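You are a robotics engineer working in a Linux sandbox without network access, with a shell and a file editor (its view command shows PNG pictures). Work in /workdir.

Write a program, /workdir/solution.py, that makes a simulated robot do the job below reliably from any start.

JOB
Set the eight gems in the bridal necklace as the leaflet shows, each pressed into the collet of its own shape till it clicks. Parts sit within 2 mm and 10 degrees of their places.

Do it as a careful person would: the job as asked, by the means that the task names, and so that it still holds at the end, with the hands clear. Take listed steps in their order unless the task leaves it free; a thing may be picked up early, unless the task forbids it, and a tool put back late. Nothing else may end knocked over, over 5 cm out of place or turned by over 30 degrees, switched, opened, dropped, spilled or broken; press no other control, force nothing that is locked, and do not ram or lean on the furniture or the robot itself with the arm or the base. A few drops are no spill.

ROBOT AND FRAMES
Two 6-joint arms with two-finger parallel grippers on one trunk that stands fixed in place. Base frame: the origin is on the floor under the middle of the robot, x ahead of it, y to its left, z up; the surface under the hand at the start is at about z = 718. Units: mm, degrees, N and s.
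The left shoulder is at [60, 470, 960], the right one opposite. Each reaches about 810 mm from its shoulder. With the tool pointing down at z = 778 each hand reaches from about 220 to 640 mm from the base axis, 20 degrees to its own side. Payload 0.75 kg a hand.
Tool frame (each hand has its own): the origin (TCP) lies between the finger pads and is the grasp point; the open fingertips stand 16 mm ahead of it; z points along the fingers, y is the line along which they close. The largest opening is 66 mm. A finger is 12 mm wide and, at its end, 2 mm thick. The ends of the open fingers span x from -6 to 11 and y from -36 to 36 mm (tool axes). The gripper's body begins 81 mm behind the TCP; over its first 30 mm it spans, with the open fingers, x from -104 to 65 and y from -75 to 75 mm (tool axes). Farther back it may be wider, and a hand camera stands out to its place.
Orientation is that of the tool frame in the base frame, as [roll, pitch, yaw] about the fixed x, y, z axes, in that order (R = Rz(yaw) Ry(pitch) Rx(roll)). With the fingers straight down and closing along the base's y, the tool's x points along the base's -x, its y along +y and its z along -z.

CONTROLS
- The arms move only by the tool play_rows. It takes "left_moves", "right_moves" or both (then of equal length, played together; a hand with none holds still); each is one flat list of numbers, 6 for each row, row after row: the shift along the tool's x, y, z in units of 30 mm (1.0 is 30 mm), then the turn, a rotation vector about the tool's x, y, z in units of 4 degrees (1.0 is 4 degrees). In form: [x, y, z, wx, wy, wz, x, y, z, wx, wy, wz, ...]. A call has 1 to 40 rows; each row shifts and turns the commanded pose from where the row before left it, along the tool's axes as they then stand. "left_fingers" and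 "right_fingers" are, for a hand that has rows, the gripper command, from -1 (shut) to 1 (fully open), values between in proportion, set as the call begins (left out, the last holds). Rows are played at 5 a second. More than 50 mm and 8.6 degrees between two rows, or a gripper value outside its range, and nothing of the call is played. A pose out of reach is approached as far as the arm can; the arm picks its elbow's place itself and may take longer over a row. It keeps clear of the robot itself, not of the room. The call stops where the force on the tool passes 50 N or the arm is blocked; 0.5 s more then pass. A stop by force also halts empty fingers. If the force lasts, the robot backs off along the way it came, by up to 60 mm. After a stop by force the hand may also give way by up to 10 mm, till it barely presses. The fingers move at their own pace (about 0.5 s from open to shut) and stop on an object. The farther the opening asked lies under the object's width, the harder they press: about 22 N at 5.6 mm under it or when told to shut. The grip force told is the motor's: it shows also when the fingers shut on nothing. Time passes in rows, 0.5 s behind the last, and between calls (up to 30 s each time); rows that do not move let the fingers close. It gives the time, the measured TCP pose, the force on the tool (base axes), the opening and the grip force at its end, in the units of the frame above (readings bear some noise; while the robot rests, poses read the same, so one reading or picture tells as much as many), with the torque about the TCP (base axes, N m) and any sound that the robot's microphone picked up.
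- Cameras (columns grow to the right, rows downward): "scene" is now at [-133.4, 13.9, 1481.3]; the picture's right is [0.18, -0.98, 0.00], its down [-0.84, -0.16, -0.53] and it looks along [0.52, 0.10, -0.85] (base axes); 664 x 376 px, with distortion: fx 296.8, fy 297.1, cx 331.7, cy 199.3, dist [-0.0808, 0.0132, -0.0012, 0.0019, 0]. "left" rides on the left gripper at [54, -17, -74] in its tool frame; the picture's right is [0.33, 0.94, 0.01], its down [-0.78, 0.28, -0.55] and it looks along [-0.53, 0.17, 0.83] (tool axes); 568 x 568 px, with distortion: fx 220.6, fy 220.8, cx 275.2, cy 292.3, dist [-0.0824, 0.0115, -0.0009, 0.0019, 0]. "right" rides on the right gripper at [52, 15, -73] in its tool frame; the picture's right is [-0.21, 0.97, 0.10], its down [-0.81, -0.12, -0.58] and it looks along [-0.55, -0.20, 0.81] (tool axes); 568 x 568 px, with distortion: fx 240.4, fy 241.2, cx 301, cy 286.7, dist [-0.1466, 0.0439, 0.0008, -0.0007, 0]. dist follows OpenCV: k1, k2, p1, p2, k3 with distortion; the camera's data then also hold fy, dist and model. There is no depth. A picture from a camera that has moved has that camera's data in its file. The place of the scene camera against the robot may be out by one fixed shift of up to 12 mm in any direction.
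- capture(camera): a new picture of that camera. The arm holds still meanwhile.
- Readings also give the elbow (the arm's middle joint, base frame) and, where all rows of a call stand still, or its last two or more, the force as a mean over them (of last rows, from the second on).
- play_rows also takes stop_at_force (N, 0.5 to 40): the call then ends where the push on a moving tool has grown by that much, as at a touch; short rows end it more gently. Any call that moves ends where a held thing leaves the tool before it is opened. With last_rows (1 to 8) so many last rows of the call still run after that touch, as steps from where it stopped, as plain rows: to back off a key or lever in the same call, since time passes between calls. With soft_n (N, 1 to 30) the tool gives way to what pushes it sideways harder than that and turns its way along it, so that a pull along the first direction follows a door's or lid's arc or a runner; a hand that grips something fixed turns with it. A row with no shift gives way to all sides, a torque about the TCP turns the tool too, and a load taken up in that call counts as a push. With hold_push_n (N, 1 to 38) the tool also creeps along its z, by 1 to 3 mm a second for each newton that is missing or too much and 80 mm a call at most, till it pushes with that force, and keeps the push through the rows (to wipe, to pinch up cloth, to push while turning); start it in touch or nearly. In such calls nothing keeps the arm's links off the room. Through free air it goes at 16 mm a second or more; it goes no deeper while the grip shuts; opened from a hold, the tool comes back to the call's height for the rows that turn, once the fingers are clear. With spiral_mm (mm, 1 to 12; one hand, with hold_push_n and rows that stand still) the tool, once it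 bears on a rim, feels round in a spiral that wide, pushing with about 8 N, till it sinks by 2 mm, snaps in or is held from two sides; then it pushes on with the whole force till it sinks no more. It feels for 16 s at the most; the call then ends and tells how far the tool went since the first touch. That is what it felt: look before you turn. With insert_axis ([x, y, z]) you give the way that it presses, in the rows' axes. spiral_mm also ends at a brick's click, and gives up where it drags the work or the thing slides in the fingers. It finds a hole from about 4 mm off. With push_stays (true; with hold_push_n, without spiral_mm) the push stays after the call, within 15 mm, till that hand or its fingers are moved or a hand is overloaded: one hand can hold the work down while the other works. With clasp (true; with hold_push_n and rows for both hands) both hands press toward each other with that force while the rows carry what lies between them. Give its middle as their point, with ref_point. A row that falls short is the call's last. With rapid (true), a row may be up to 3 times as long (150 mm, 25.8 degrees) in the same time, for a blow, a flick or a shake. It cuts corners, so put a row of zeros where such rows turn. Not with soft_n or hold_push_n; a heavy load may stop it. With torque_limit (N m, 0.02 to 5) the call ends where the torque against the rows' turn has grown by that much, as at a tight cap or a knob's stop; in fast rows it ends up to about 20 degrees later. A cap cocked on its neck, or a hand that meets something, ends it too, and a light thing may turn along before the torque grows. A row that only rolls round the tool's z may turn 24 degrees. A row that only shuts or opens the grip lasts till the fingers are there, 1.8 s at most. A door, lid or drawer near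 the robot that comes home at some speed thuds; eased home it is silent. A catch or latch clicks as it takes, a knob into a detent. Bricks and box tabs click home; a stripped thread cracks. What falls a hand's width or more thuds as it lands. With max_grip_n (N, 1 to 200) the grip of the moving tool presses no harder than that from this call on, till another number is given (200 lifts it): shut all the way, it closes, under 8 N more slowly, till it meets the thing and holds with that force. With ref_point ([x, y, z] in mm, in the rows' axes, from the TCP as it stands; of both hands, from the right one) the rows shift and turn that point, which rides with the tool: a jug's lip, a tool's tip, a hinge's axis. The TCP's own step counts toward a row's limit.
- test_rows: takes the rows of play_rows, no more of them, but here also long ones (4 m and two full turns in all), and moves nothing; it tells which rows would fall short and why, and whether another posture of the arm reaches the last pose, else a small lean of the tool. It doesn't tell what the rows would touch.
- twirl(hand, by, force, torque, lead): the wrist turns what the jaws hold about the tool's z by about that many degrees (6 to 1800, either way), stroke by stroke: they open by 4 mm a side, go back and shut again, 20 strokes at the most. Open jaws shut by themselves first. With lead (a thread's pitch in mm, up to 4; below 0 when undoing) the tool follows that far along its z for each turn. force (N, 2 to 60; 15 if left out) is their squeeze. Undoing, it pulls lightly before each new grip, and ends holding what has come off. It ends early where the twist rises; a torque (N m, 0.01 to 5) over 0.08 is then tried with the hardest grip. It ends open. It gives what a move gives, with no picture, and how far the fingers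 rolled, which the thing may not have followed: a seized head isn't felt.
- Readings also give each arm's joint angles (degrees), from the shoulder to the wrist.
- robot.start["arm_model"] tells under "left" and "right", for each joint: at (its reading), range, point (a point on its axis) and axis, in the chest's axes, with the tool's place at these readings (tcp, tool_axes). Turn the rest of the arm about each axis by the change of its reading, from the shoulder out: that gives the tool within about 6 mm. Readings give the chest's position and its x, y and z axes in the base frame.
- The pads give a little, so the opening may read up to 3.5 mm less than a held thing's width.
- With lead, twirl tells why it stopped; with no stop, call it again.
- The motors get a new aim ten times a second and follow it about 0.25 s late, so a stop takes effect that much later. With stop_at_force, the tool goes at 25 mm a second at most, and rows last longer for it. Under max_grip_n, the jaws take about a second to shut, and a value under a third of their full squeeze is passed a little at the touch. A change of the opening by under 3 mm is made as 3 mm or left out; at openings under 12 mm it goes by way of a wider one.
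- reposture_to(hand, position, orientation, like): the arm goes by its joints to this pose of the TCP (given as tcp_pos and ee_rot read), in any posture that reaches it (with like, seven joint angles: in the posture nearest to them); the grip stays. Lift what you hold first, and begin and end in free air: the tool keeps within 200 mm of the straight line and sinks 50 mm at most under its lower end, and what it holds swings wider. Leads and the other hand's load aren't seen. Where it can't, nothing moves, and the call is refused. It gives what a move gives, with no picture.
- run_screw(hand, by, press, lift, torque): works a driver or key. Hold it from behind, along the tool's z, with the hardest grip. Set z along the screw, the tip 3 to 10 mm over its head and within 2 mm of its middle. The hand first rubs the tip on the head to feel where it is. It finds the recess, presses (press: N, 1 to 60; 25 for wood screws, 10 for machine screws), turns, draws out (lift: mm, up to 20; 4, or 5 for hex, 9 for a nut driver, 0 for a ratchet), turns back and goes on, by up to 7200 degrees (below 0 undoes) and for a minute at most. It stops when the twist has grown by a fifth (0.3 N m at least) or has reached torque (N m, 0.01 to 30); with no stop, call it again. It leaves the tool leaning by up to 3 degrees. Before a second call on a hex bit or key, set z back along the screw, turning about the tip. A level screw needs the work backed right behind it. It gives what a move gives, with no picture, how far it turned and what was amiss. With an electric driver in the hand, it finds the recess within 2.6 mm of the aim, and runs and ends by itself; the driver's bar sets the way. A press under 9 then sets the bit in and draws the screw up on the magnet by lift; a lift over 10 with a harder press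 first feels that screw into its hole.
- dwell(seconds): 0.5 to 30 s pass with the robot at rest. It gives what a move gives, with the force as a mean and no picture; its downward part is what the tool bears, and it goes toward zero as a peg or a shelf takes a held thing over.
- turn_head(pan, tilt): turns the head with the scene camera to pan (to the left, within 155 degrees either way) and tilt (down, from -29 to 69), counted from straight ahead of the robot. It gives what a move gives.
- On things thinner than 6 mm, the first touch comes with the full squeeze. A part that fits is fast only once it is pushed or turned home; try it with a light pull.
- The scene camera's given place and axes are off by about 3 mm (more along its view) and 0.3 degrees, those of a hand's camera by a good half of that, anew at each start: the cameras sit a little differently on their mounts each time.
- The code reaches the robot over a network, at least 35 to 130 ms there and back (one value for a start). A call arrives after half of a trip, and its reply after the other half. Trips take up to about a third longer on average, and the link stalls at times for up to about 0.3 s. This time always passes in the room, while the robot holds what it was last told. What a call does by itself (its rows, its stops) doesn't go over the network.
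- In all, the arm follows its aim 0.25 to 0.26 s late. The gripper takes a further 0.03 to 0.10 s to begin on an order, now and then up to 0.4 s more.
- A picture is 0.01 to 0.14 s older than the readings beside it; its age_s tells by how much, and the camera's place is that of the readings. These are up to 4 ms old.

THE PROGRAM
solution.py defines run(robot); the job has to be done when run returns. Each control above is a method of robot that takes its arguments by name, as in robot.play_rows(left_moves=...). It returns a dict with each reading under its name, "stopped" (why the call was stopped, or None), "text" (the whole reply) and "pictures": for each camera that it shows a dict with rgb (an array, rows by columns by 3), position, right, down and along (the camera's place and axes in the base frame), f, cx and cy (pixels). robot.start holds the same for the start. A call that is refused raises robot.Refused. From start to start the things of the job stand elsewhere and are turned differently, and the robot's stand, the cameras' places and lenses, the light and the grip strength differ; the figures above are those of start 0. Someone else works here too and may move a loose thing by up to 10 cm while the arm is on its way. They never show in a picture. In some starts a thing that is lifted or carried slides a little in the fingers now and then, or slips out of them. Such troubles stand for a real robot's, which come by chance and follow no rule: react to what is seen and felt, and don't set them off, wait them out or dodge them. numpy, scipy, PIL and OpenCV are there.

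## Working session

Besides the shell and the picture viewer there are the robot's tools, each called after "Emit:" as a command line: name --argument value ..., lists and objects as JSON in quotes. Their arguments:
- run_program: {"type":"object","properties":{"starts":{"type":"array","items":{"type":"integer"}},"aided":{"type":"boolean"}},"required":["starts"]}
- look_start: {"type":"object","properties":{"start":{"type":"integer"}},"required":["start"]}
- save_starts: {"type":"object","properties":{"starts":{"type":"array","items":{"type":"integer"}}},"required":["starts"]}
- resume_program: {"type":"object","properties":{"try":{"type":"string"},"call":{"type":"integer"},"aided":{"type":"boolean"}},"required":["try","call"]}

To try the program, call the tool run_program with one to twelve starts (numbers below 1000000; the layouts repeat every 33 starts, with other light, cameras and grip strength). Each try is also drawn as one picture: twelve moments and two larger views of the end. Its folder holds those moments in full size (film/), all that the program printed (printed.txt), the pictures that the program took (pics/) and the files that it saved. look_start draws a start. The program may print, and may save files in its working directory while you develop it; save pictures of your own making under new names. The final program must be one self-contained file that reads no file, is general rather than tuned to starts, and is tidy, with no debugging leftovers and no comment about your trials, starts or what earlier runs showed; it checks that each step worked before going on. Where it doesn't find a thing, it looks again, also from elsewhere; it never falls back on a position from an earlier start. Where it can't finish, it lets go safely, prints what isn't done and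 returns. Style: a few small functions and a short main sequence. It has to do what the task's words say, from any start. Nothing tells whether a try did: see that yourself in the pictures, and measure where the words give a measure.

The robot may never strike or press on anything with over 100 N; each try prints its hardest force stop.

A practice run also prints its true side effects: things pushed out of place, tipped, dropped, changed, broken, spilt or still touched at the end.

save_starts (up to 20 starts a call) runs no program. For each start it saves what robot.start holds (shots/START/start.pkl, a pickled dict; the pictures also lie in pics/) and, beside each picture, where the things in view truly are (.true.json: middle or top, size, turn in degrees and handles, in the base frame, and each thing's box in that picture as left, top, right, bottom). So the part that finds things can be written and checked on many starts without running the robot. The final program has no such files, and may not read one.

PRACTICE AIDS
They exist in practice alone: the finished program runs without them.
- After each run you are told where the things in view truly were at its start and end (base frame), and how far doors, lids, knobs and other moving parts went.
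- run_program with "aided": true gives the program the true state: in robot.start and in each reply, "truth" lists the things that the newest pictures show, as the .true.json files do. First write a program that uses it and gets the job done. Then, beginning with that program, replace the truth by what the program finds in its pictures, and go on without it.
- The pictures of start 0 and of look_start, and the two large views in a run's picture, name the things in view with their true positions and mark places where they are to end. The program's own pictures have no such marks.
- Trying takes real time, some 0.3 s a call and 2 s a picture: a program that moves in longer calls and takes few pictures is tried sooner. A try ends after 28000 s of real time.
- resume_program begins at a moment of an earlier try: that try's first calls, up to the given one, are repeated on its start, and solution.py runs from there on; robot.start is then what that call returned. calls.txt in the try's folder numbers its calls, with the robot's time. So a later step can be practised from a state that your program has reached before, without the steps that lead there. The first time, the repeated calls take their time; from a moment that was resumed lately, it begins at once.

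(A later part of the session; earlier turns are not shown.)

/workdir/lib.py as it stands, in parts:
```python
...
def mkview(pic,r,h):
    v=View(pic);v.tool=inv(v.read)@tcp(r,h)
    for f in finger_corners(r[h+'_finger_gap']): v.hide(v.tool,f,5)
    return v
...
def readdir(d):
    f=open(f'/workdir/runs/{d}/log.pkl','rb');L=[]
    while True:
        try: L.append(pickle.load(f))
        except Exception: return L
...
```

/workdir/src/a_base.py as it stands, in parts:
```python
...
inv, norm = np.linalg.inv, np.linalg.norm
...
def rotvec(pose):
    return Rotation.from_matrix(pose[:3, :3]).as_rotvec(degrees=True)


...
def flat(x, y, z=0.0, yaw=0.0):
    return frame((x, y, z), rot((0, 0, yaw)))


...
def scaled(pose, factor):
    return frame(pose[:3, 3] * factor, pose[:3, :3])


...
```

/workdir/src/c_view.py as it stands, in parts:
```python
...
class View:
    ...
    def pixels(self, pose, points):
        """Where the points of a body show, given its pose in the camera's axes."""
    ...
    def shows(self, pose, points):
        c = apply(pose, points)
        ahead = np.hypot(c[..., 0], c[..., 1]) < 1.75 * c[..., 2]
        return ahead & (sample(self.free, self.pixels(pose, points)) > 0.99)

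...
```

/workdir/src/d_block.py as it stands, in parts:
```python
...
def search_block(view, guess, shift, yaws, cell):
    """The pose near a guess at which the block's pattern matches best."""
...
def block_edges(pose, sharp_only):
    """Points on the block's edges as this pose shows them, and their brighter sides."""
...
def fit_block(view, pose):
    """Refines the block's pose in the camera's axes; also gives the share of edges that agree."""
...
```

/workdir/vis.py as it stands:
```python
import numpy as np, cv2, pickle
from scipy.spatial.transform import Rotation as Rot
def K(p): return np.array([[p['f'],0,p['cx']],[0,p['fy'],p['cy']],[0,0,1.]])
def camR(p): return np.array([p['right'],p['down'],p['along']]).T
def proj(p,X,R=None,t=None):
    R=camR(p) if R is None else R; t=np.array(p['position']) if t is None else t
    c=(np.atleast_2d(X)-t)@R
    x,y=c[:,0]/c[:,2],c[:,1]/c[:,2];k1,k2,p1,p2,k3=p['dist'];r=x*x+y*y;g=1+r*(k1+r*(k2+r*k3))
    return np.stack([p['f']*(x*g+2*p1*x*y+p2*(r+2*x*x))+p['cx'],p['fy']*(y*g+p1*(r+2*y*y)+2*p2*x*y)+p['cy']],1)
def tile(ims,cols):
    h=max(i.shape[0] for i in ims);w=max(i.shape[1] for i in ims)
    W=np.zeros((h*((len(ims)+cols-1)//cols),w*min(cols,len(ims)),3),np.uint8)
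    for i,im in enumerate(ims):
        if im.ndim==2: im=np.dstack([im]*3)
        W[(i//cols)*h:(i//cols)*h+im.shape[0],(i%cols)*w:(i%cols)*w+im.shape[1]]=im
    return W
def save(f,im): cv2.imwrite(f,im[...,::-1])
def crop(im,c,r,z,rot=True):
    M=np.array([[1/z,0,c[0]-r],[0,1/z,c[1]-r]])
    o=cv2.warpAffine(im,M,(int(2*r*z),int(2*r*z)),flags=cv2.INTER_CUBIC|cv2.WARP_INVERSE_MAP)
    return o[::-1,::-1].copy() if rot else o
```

```bash
cd /workdir && export OMP_NUM_THREADS=1 && cat >> lib.py <<'E'
def view_at(L,i):
    h=L[i][1]['camera'];last=[r for _,_,r in L[:i] if 'left_force' in r][-1];v=mkview(L[i][2]['pictures'][h],last,h);v.last=last;v.h=h;v.n=i;return v
def draw_block(v,P,z=1):
    im=cv2.resize(np.clip(v.rgb*1.2,0,255).astype(np.uint8),None,fx=z,fy=z,interpolation=cv2.INTER_CUBIC);pts=block_edges(P,True)[0]
    for p in (v.pixels(P,pts)[v.shows(P,pts)]+.5)*z-.5: cv2.circle(im,tuple((p*16).round().astype(int).tolist()),12,(0,255,255),-1,cv2.LINE_AA,4)
    return im[::-1,::-1].copy()
def true_block(L,i,size):
    t=[t for _,_,r in L[:i+1] for t in r.get('truth',[]) if 'block' in t['name']][-1];return flat(*t['centre'][:2],t['foot_top_z'][0],t['yaw'])
E
python - <<'E'
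from lib import *
ims=[]
for d,i,s in (('016_start99',31,.96),('016_start104',75,.925),('016_start116',126,.97)):
    L=readdir(d);v=view_at(L,i);g=scaled(inv(v.read)@true_block(L,i,s),1/s)
    P,a=fit_block(v,g);S=search_block(v,g,25,np.arange(-6,7,3),1.5);Q,b=fit_block(v,S);Q,c=fit_block(v,Q);Q,e=fit_block(v,Q)
    print(d,a,b,c,e,(inv(g)@S)[:3,3],(inv(g)@Q)[:3,3],rotvec(inv(g)@Q))
    ims.append(draw_block(v,P if a>e else Q)[150:])
save('pics/m1.png',tile(ims,3))
E
```

```text
016_start99 0.8837209302325582 0.6666666666666666 0.6777777777777778 0.6555555555555556 [-1.7   1.74 -4.95] [ 0.75 -0.06  2.73] [ 1.79 -5.22 -0.09]
016_start104 0.9541284403669725 0.822429906542056 0.8130841121495327 0.8130841121495327 [-10.26  11.76   5.5 ] [-7.11  8.31 -0.92] [ 1.64  1.85 -0.41]
016_start116 0.8680555555555556 0.875 0.875 0.875 [1.5 1.5 0. ] [3.09 0.99 1.74] [-0.23 -3.04  0.77]
```

View /workdir/pics/m1.png

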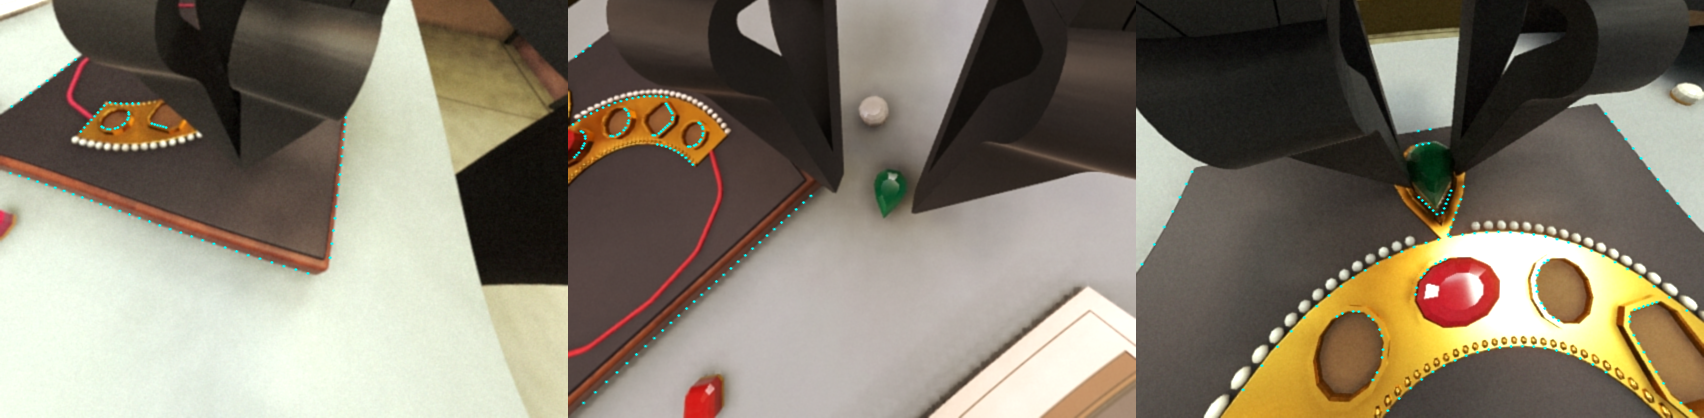

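```bash
cd /workdir && wc -l src/* && cat build.py ed.py br.sh && cat src/a_base.py src/b_model.py src/c_view.py
```

```text
  103 src/a_base.py
   47 src/b_model.py
  137 src/c_view.py
  115 src/d_block.py
   58 src/e_gem.py
  195 src/f_arm.py
  204 src/g_bench.py
  105 src/h_plan.py
  200 src/i_work.py
 1164 total
import glob,sys
src=''.join(open(f).read() for f in sorted(glob.glob('/workdir/src/*.py')))
if len(sys.argv)>1:
    src+=''.join('\n'+open(f'/workdir/dev/{f}.py').read() for f in ['log']+sys.argv[1:])
else:
    src=''.join(l for l in src.splitlines(True) if '#DEV' not in l).rstrip()+'\n'
open('/workdir/solution.py','w').write(src)
def edit(name,*pairs):
    import glob
    f=glob.glob(f'/workdir/src/{name}*')[0];s=open(f).read()
    for a,b in zip(pairs[::2],pairs[1::2]):
        if isinstance(a,tuple):
            i=s.index(a[0]);j=s.index(a[1],i+1) if a[1] else len(s);s=s[:i]+b+s[j:]
        else:
            assert s.count(a)==1,(s.count(a),a);s=s.replace(a,b)
    open(f,'w').write(s)
# brief: br.sh RUN pattern
grep -E "$2" runs/*$1/o.txt | grep -v -e 'File "' -e '^    [a-z_.]*(' | cut -c1-${3:-110} | tr -s ' ' | sed 's/\[ /[/g' | tr '\n' ';' ; echo
"""Sets the eight gems of the bridal necklace, guided by the hand cameras.

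The parts are modelled in the units of a setting block that is 250 wide; their
true size is measured at each start. Poses are 4 x 4 matrices, angles degrees.
"""
import itertools
import re
from collections import namedtuple

import cv2
import numpy as np
from scipy import ndimage
from scipy.optimize import least_squares
from scipy.spatial.transform import Rotation

inv, norm = np.linalg.inv, np.linalg.norm

def note(*a): pass  #DEV
def shot(*a): pass  #DEV


class Trouble(Exception):
    """A step did not work out."""


# ---------------------------------------------------------------- geometry

def rot(vector):
    return Rotation.from_rotvec(vector, degrees=True).as_matrix()


def rotvec(pose):
    return Rotation.from_matrix(pose[:3, :3]).as_rotvec(degrees=True)


def frame(place=(0, 0, 0), axes=np.eye(3)):
    pose = np.eye(4)
    pose[:3, :3], pose[:3, 3] = axes, place
    return pose


def flat(x, y, z=0.0, yaw=0.0):
    return frame((x, y, z), rot((0, 0, yaw)))


def raised(pose, height):
    return flat(0, 0, height) @ pose


def yaw_of(pose):
    return np.degrees(np.arctan2(pose[1, 0], pose[0, 0]))


def scaled(pose, factor):
    return frame(pose[:3, 3] * factor, pose[:3, :3])


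def apply(pose, points):
    return np.asarray(points) @ pose[:3, :3].T + pose[:3, 3]


def unit(vectors):
    return vectors / (norm(vectors, axis=-1, keepdims=True) + 1e-12)


def wrap(angle, period=360):
    return (angle + period / 2) % period - period / 2


def at_height(points, z):
    return np.c_[points, np.full(len(points), z)]


def arc(radius, angles, centre=(0, 0)):
    return radius * np.c_[np.cos(np.radians(angles)), np.sin(np.radians(angles))] + centre


def grown(outline, margin):
    """An anticlockwise polygon with each side moved outward by margin."""
    along = unit(np.roll(outline, -1, 0) - outline)
    out = np.c_[along[:, 1], -along[:, 0]]
    before = np.roll(out, 1, 0)
    return outline + margin * (out + before) / (1 + (out * before).sum(1))[:, None]


def along_sides(corners, spacing, closed=True):
    """Points on the sides of a polygon, each with the normal to its left."""
    rows = []
    for a, b in list(zip(corners, np.roll(corners, -1, 0)))[:None if closed else -1]:
        count = max(1, int(norm(b - a) / spacing))
        dx, dy = unit(b - a)
        rows += [[*(a + (b - a) * (i + 1) / (count + 1)), -dy, dx] for i in range(count)]
    return np.array(rows)


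def box(xs, ys, zs):
    return np.array(list(itertools.product(xs, ys, zs)), float)


def mirrored(right_half):
    return np.r_[right_half, right_half[::-1] * [-1, 1]]


# ---------------------------------------------------------------- the parts

# repeat: the turn after which the gem looks the same; grips: the directions across
# which the fingers hold it well; waist: where they take it; seats: its collets.
Kind = namedtuple("Kind", "name colour outline repeat grips waist seats")

DROP = np.array([(4.04, -15.75), (9.43, -11.28), (10.87, -4.31), (7.45, 4.82)])
SQUARE = np.array([(6.5, -9.5), (9.5, -6.5), (9.5, 6.5), (6.5, 9.5)])
TWELVE = arc(1, np.arange(12) * 30)

# In the order of the leaflet's steps.
KINDS = [
    Kind("oval", "red", TWELVE * (14.7, 10.5), 180, (0, 90), (0, 0), [(0, -31.1)]),
    Kind("drop", "green", np.insert(mirrored(DROP), 4, (0, 15.75), 0), 360, (0, 180), (0, -3.8), [(0, -75.85)]),
    Kind("round", "white", TWELVE * 10.2, 30, (15,), (0, 0), [(-39, -21.35), (39, -21.35)]),
    Kind("square", "red", mirrored(SQUARE), 90, (0,), (0, 0), [(-66.3, 1.95), (66.3, 1.95)]),
    Kind("small round", "green", TWELVE * 8, 30, (15,), (0, 0), [(-80.55, 31.75), (80.55, 31.75)]),
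]
GEM_RINGS = [(2.4, 1), (8.3, 1), (10.6, 0.82), (12.2, 0.5)]  # height, share of the outline
BLOCK = np.array([(125, 112.5), (-125, 112.5), (-125, -112.5), (125, -112.5)])
BLOCK_SIDE = np.r_[arc(3, [-75, -50, -25, 0], (-3, 3)), arc(3, [0, 25, 50], (-3, 19)),
                   arc(1.5, [45, 65, 85], (-5.5, 24.5))]  # outward offset, height
VELVET_Z, PLATE_Z, RIM_Z, PLAY = 26, 27.6, 31.5, 1.03
COLLAR = np.r_[arc(97.55, np.linspace(179.2, 360.8, 61), (0, 46.9)),
               arc(68.2, np.linspace(353.5, 186.5, 51), (0, 57.1))]
PENDANT = grown(KINDS[1].outline, 6.28) + KINDS[1].seats[0]
HOLES = [grown(kind.outline, PLAY) + seat for kind in KINDS for seat in kind.seats]
PEARLS = at_height(mirrored(arc(np.polyval([-0.00168, 0.0516, 100.41], np.arange(27))[:, None],
                                np.polyval([-0.00274, 3.223, -82.01], np.arange(27)), (0, 46.75))), 28.45)

# Corners of one finger in the tool's axes, from its tip up, with y counted outward from its pad.
FINGER = np.concatenate([box(xs, (0, thick), [z]) for z, xs, thick in
                         [(16, (-1.7, 9), 0.66), (-14, (-5, 15.3), 12.7), (-42, (-9, 24), 23), (-81, (-13, 37), 25)]])
TIP = np.array([3.6, 0, 16])
HOUSING = np.r_[box((-104, -60), (-21, 21), [-96]), box((-30, 30), (-75, 75), [-81])]
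DOWN = np.diag([-1.0, 1, -1])


def gem_corners(kind):
    middle = 0.58 * kind.outline.mean(0)
    return np.concatenate([at_height(middle + (kind.outline - middle) * share, z) for z, share in GEM_RINGS])


def finger_corners(gap):
    return [(FINGER + (0, gap / 2, 0)) * (1, side, 1) for side in (1, -1)]


# ---------------------------------------------------------------- pictures

class View:
    """One picture with its lens; `free` marks the pixels that nothing hides."""

    def __init__(self, picture):
        self.rgb = cv2.GaussianBlur(np.asarray(picture["rgb"], np.float32), (0, 0), 0.6)
        self.focal = np.array([picture["f"], picture.get("fy", picture["f"])])
        self.centre = np.array([picture["cx"], picture["cy"]])
        self.dist = np.array(picture.get("dist", np.zeros(5)), float)
        axes = np.array([picture["right"], picture["down"], picture["along"]]).T
        self.read = frame(picture["position"], Rotation.from_matrix(axes).as_matrix())
        self.free = np.zeros(self.rgb.shape[:2], np.float32)
        self.free[3:-3, 3:-3] = 1
        self.place, self.has_block = self.read, False

    def pixels(self, pose, points):
        """Where the points of a body show, given its pose in the camera's axes."""
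        c = apply(pose, points)
        depth = np.maximum(c[..., 2], np.hypot(c[..., 0], c[..., 1]) / 3 + 1e-6)
        x, y = c[..., 0] / depth, c[..., 1] / depth
        k1, k2, p1, p2, k3 = self.dist
        r = np.minimum(x * x + y * y, 3.5)
        g = 1 + r * (k1 + r * (k2 + r * k3))
        return np.stack([x * g + 2 * p1 * x * y + p2 * (r + 2 * x * x),
                         y * g + 2 * p2 * x * y + p1 * (r + 2 * y * y)], -1) * self.focal + self.centre

    def shows(self, pose, points):
        c = apply(pose, points)
        ahead = np.hypot(c[..., 0], c[..., 1]) < 1.75 * c[..., 2]
        return ahead & (sample(self.free, self.pixels(pose, points)) > 0.99)

    def hide(self, pose, corners, margin=3):
        """Marks the pixels that a convex body covers."""
        between = [corners * t + corners[:, None] * (1 - t) for t in (0.2, 0.5)]
        pixels = self.pixels(pose, np.reshape(between, (-1, 3)))
        hull = cv2.convexHull(pixels.round().astype(np.int32))
        cv2.fillConvexPoly(self.free, hull, 0)
        cv2.polylines(self.free, [hull], True, 0, 2 * margin + 1)

    def from_above(self, pose, xs, ys, z):
        """The colours on a level grid of a body, and which of them are in view."""
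        grid = np.stack([*np.meshgrid(xs, ys), np.full((len(ys), len(xs)), z)], -1)
        return sample(self.rgb, self.pixels(pose, grid)), self.shows(pose, grid)


def sample(image, pixels):
    grid = np.asarray(pixels, np.float32)
    grid = grid.reshape(len(grid) if grid.ndim > 1 else 1, -1, 2)
    values = cv2.remap(image, grid, None, cv2.INTER_LINEAR, borderMode=cv2.BORDER_REPLICATE)
    return values.reshape(np.shape(pixels)[:-1] + image.shape[2:])


def peak_offset(before, peak, after):
    return np.clip(0.5 * (before - after) / np.minimum(before - 2 * peak + after, -1e-9), -1, 1)


def strongest(response, steps, least):
    """For each row the place of its best peak, nearer ones favoured, and its strength."""
    inner = response[:, 1:-1]
    peaks = inner * (inner >= response[:, :-2]) * (inner > response[:, 2:]) * (inner > least)
    best = (peaks / (1 + 2 * (steps[1:-1] / steps[-1]) ** 2)).argmax(1)
    rows = np.arange(len(best))
    fine = peak_offset(*(response[rows, best + i] for i in range(3)))
    return steps[best + 1] + fine * (steps[1] - steps[0]), peaks[rows, best]


def picture_normals(view, pose, points, tangents, sides):
    """Pixels of edge points and the normals there that point to the given side."""
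    pixels = view.pixels(pose, points)
    along = unit(view.pixels(pose, points + 0.1 * tangents) - pixels)
    normals = np.c_[along[:, 1], -along[:, 0]]
    towards = ((view.pixels(pose, points + 0.1 * sides) - pixels) * normals).sum(1)
    return pixels, normals * np.sign(towards)[:, None]


def robust_fit(misfit, spreads, tolerance, start=None):
    """Gauss-Newton with Cauchy weights; spreads are the prior sizes of the unknowns."""
    spreads = np.asarray(spreads, float)
    x = np.zeros(len(spreads)) if start is None else np.array(start, float)
    error = misfit(x)
    slopes = np.array([(misfit(x + step) - error) / 1e-3 for step in 1e-3 * np.eye(len(x))]).T
    prior, change = (tolerance / spreads) ** 2, np.zeros(len(x))
    for width in tolerance * np.array([4, 3, 2, 1.5, 1, 1, 1, 1]):
        weighted = slopes.T / (1 + ((error + slopes @ change) / width) ** 2)
        change = -np.linalg.solve(weighted @ slopes + np.diag(prior), weighted @ error + prior * x)
    return x + change


def masked_match(image, valid, pattern, inside):
    """Correlation of a pattern with the valid pixels, less where few of them overlap."""
    def total(a, b):
        return cv2.matchTemplate(np.float32(a * valid), np.float32(b * inside), cv2.TM_CCORR)
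    count = np.maximum(total(1, 1), 1)
    a, b = total(image, 1), total(1, pattern)
    spread = (total(image ** 2, 1) - a * a / count + 1) * (total(1, pattern ** 2) - b * b / count + 1)
    correlation = (total(image, pattern) - a * b / count) / np.sqrt(np.maximum(spread, 1))
    return correlation * (count / inside.sum()) ** 0.3


def outline_of(view, pose, corners, count=64):
    """Points spread along the outline of a convex body, their pixels and outward normals."""
    seen = view.pixels(pose, corners)
    a = cv2.convexHull(np.float32(seen), returnPoints=False).ravel()
    b = np.roll(a, -1)
    walked = np.r_[0, np.cumsum(norm(seen[b] - seen[a], axis=1))]
    side, share = np.divmod(np.interp((np.arange(count) + 0.5) / count, walked / walked[-1],
                                      np.arange(len(walked))), 1)
    a, b = a[side.astype(int)], b[side.astype(int)]
    points = corners[a] + share[:, None] * (corners[b] - corners[a])
    return points, view.pixels(pose, points), unit(seen[b] - seen[a])[:, ::-1] * (1, -1)


def fit_outline(view, image, bodies, guess, spreads, reaches, least):
    """Fits convex bodies that are brighter in the image than what is round them.

    spreads: how far they may be shifted along and turned about their own axes.
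    Gives their pose in the camera's axes and the share of the outline that agrees.
    """
    x = np.zeros(6)
    for reach in reaches:
        pose = guess @ frame(x[:3], rot(x[3:]))
        points, pixels, normals = map(np.concatenate, zip(*(outline_of(view, pose, b) for b in bodies)))
        visible = view.shows(pose, points)
        steps = np.arange(-reach, reach + 0.01, 0.5)
        profiles = sample(image, pixels[:, None] + steps[:, None] * normals[:, None])
        offsets, fall = strongest(-ndimage.gaussian_filter1d(profiles, 1, order=1, mode="nearest"), steps, least)
        found, edges = visible & (fall > 0), pixels + offsets[:, None] * normals

        def misfit(x):
            return ((view.pixels(guess @ frame(x[:3], rot(x[3:])), points) - edges) * normals).sum(1)[found]

        x = robust_fit(misfit, np.divide(spreads, 3), max(0.4, reach / 5), x)
    view.edges = edges[found]  #DEV
    return guess @ frame(x[:3], rot(x[3:])), (abs(misfit(x)) < 0.7).sum() / max(visible.sum(), len(points) / 3)
```

```bash
cd /workdir && cat src/d_block.py src/e_gem.py
```

```text
# ---------------------------------------------------------------- seeing the block

GOLD_EDGES = np.concatenate(
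    [at_height(along_sides(outline, 3.5), PLATE_Z) for outline in (COLLAR, PENDANT)]
    + [at_height(along_sides(hole[::-1], 2.3), RIM_Z) for hole in HOLES])
BLOCK_EDGES = along_sides(BLOCK[::-1].astype(float), 7)


def block_pattern(yaw, size, cell):
    """The brightness of the block from above, and which cells belong to it."""
    half = int(195 / cell)
    pattern = np.zeros((2 * half + 1,) * 2, np.uint8)
    layers = [(grown(BLOCK, 12), 250), (BLOCK, 20), (COLLAR, 220), (PENDANT, 220)]
    for outline, shade in layers + [(hole, 70) for hole in HOLES]:
        corners = apply(flat(0, 0, 0, yaw), at_height(outline, 0))[:, :2] * size / cell + half
        cv2.fillPoly(pattern, [(corners * 16).round().astype(np.int32)], shade, shift=4)
    return cv2.GaussianBlur(pattern / 200, (0, 0), 0.8), pattern > 0


def detail(image, valid, width):
    """An image less most of its local mean."""
    weight = cv2.GaussianBlur(np.float32(valid), (0, 0), width) + 1e-3
    mean = cv2.GaussianBlur(np.float32(image * valid), (0, 0), width) / weight
    return image - 0.8 * mean - 0.2 * image[valid].mean()


def search_block(view, guess, shift, yaws, cell):
    """The pose near a guess at which the block's pattern matches best."""
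    steps = np.arange(-int((195 + shift) / cell), int((195 + shift) / cell) + 1) * cell
    colours, valid = view.from_above(guess, steps, steps, PLATE_Z)
    if not valid.any():
        return guess
    image = detail(np.log(colours[..., 1] + 15), valid, 14 / cell)
    tries = []
    for yaw, size in itertools.product(yaws, (0.92, 0.96, 1, 1.04, 1.08)):
        pattern, inside = block_pattern(yaw, size, cell)
        score = masked_match(image, valid, detail(pattern, inside, 14 / cell), inside)
        _, best, _, place = cv2.minMaxLoc(score)
        tries.append((best, *((np.array(place) - len(score) // 2) * cell), yaw, size))
    _, x, y, yaw, size = max(tries)
    return scaled(guess @ flat(x, y, PLATE_Z, yaw), 1 / size) @ flat(0, 0, -PLATE_Z)


def block_edges(pose, sharp_only):
    """Points on the block's edges as this pose shows them, and their brighter sides."""
    eye = inv(pose)[:3, 3]
    gold = GOLD_EDGES
    if sharp_only:
        gold = gold[((eye[:2] - gold[:, :2]) * gold[:, 2:4]).sum(1) > -0.05 * eye[2]]
    outside = ((eye[:2] - BLOCK_EDGES[:, :2]) * BLOCK_EDGES[:, 2:]).sum(1)
    rim = BLOCK_SIDE[((BLOCK_SIDE[:, 0] - outside[:, None]) / (eye[2] - BLOCK_SIDE[:, 1])).argmax(1)]
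    outline = np.c_[BLOCK_EDGES[:, :2] + rim[:, :1] * BLOCK_EDGES[:, 2:], rim[:, 1]]
    return np.r_[gold[:, [0, 1, 4]], outline], at_height(np.r_[gold[:, 2:4], BLOCK_EDGES[:, 2:]], 0)


def find_pearls(view, pose):
    """The seed pearls that show near their expected places, and their pixels."""
    sight = unit(PEARLS - inv(pose)[:3, 3])
    across = unit(np.cross(sight, (0, 1, 0)))
    up = np.cross(sight, across)
    a, b = np.meshgrid(*[np.linspace(-6, 6, 25)] * 2)
    patches = PEARLS[:, None, None] + a[..., None] * across[:, None, None] + b[..., None] * up[:, None, None]
    shade = 16 * np.sqrt(sample(view.rgb, view.pixels(pose, patches))[..., 2])
    spot = ndimage.gaussian_filter(shade, (0, 2, 2)) - ndimage.gaussian_filter(shade, (0, 3.4, 3.4))
    n = np.arange(len(PEARLS))
    i, j = np.divmod(np.where(np.hypot(a, b) < 2.8, spot, -99).reshape(len(n), -1).argmax(1), 25)
    peak = spot[n, i, j]
    da = a[i, j] + 0.5 * peak_offset(spot[n, i, j - 1], peak, spot[n, i, j + 1])
    db = b[i, j] + 0.5 * peak_offset(spot[n, i - 1, j], peak, spot[n, i + 1, j])
    apart = norm(np.gradient(view.pixels(pose, PEARLS), axis=0), axis=1) > 5
    found = view.shows(pose, PEARLS) & apart & (peak > 6) & (np.hypot(da, db) < 2.2)
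    return PEARLS[found], view.pixels(pose, PEARLS + da[:, None] * across + db[:, None] * up)[found]


def fit_block(view, pose):
    """Refines the block's pose in the camera's axes; also gives the share of edges that agree."""
    for reach in (10, 7, 5, 3, 2.5, 2.5):
        points, sides = block_edges(pose, reach < 4)
        visible = view.shows(pose, points)
        if visible.sum() < 50:
            return pose, 0
        points, sides = points[visible], sides[visible]
        pixels, normals = picture_normals(view, pose, points, np.cross(sides, (0, 0, 1)), sides)
        steps = np.arange(-reach, reach + 0.01, 0.5)
        green = sample(view.rgb, pixels[:, None] + steps[:, None] * normals[:, None])[..., 1]
        offsets, strength = strongest(ndimage.gaussian_filter1d(green, 1, order=1, mode="nearest"), steps, 2)
        found = strength > 0
        edges = pixels + offsets[:, None] * normals
        pearls, spots = find_pearls(view, pose) if reach < 4 else (PEARLS[:0], np.zeros((0, 2)))

        def misfit(x):
            moved = pose @ frame(x[:3], rot(x[3:6]))
            across = ((view.pixels(moved, points) - edges) * normals).sum(1) + x[6] - 0.2
            return np.r_[across[found], (view.pixels(moved, pearls) - spots).ravel()]

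        x = robust_fit(misfit, [10, 10, 10, 2, 2, 4, 0.1], max(0.35, reach / 4 - 0.5))
        agreeing = (abs(misfit(x)[:found.sum()]) < 0.8).sum() / len(points)
        pose = pose @ frame(x[:3], rot(x[3:6]))
    return pose, agreeing


def see_block(view, guess, shift=25, turn=6):
    """The block's pose in the camera's axes, or None where it does not show well enough."""
    pose, agreeing = fit_block(view, guess)
    if agreeing < 0.75:
        cell = 1.5 if shift < 50 else 3
        found = search_block(view, guess, shift, np.arange(-turn, turn + 1, 2 * cell), cell)
        if cell > 2:
            found = search_block(view, found, 10, (-3, 0, 3), 1.5)
        again = fit_block(view, fit_block(view, found)[0])
        pose, agreeing = max((pose, agreeing), again, key=lambda fit: fit[1])
    view.agreeing = agreeing  #DEV
    return pose if agreeing > 0.6 else None


# ---------------------------------------------------------------- seeing a gem

def tinted(view, colour):
    """An image in which stones of this colour are bright, and table, gold and velvet less so."""
    red, green, blue = np.moveaxis(view.rgb, -1, 0)
    tint = {"red": red - green - 0.6 * np.maximum(green - blue, 0), "green": green - red, "white": blue}
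    return 16 * np.sqrt(np.maximum(tint[colour], 0) + 5)


def gem_likeness(view, level, colour, reach):
    """How much each 2 mm cell of a level surface looks like the middle of a gem, and which are in view."""
    mix = {"red": (10, -10, 0), "green": (-12, 12, 0), "white": (16, 32, 32)}[colour]
    steps = np.arange(-reach - 26, reach + 27, 2)
    colours, valid = view.from_above(level, steps, steps, 9.5)
    shade, radius = np.log(colours / 200 + 0.15) @ mix, np.hypot(*np.mgrid[-26:27:2, -26:27:2])

    def mean(image, inner, outer):
        ring = np.float32((radius >= inner) & (radius < outer))
        total, count = (cv2.matchTemplate(np.float32(valid * part), ring, cv2.TM_CCORR) for part in (image, 1))
        return total / np.maximum(count, 1)

    contrast = np.maximum(mean(shade, 0, 7.5) - mean(shade, 10, 15), 0)
    clutter = 1 + abs(mean(shade ** 2, 18, 26) - mean(shade, 18, 26) ** 2)
    valid = ndimage.minimum_filter(valid, 7)[13:-13, 13:-13]
    return valid * contrast ** 2 / (contrast ** 2 + 6 * clutter), valid


def peaks(score, least):
    """The places of a score grid's peaks, from its middle, the highest first."""
    cells = np.argwhere((score > least) & (score == ndimage.maximum_filter(score, 17)))
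    return [2.0 * (cell[::-1] - len(score) // 2) for cell in sorted(cells, key=lambda cell: -score[tuple(cell)])]


def search_gem(view, image, corners, level, yaws, sizes):
    """The upright pose near the origin of a level surface at which a gem's outline matches best."""
    slope = np.stack([ndimage.gaussian_filter(image, 1, order) for order in ((0, 1), (1, 0))], -1)
    slope *= view.free[..., None] / np.sqrt(norm(slope, axis=-1, keepdims=True) + 1)
    places = at_height(np.mgrid[-5:5.1:0.625, -5:5.1:0.625].reshape(2, -1).T, 9.5)
    middles, tries = view.pixels(level, places), []
    for yaw in yaws:
        _, pixels, normals = outline_of(view, level @ flat(0, 0, 0, yaw), corners, 32)
        for size in sizes:
            along = sample(slope, middles[:, None] + (pixels - middles[len(places) // 2]) * size)
            score = -np.einsum("ijk,jk->i", along, normals)
            tries.append((score.max(), *places[score.argmax()], yaw, size))
    *place, size = max(tries)[1:]
    return scaled(level @ flat(*place), 1 / size) @ flat(0, 0, -9.5)


def see_gem(view, kind, level, height_doubt):
    """A gem's pose in the camera's axes and the share of its outline that agrees."""
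    image, corners = tinted(view, kind.colour), gem_corners(kind)
    count = round(height_doubt / inv(level)[2, 3] / 0.035)
    guess = search_gem(view, image, corners, level, range(0, kind.repeat, 6), 1.035 ** np.arange(-count, count + 1))
    spreads = (10, 10, height_doubt, 1, 1, 15)
    return fit_outline(view, image, [corners], guess, spreads, (3, 2.5, 2, 2), 0.25)
```

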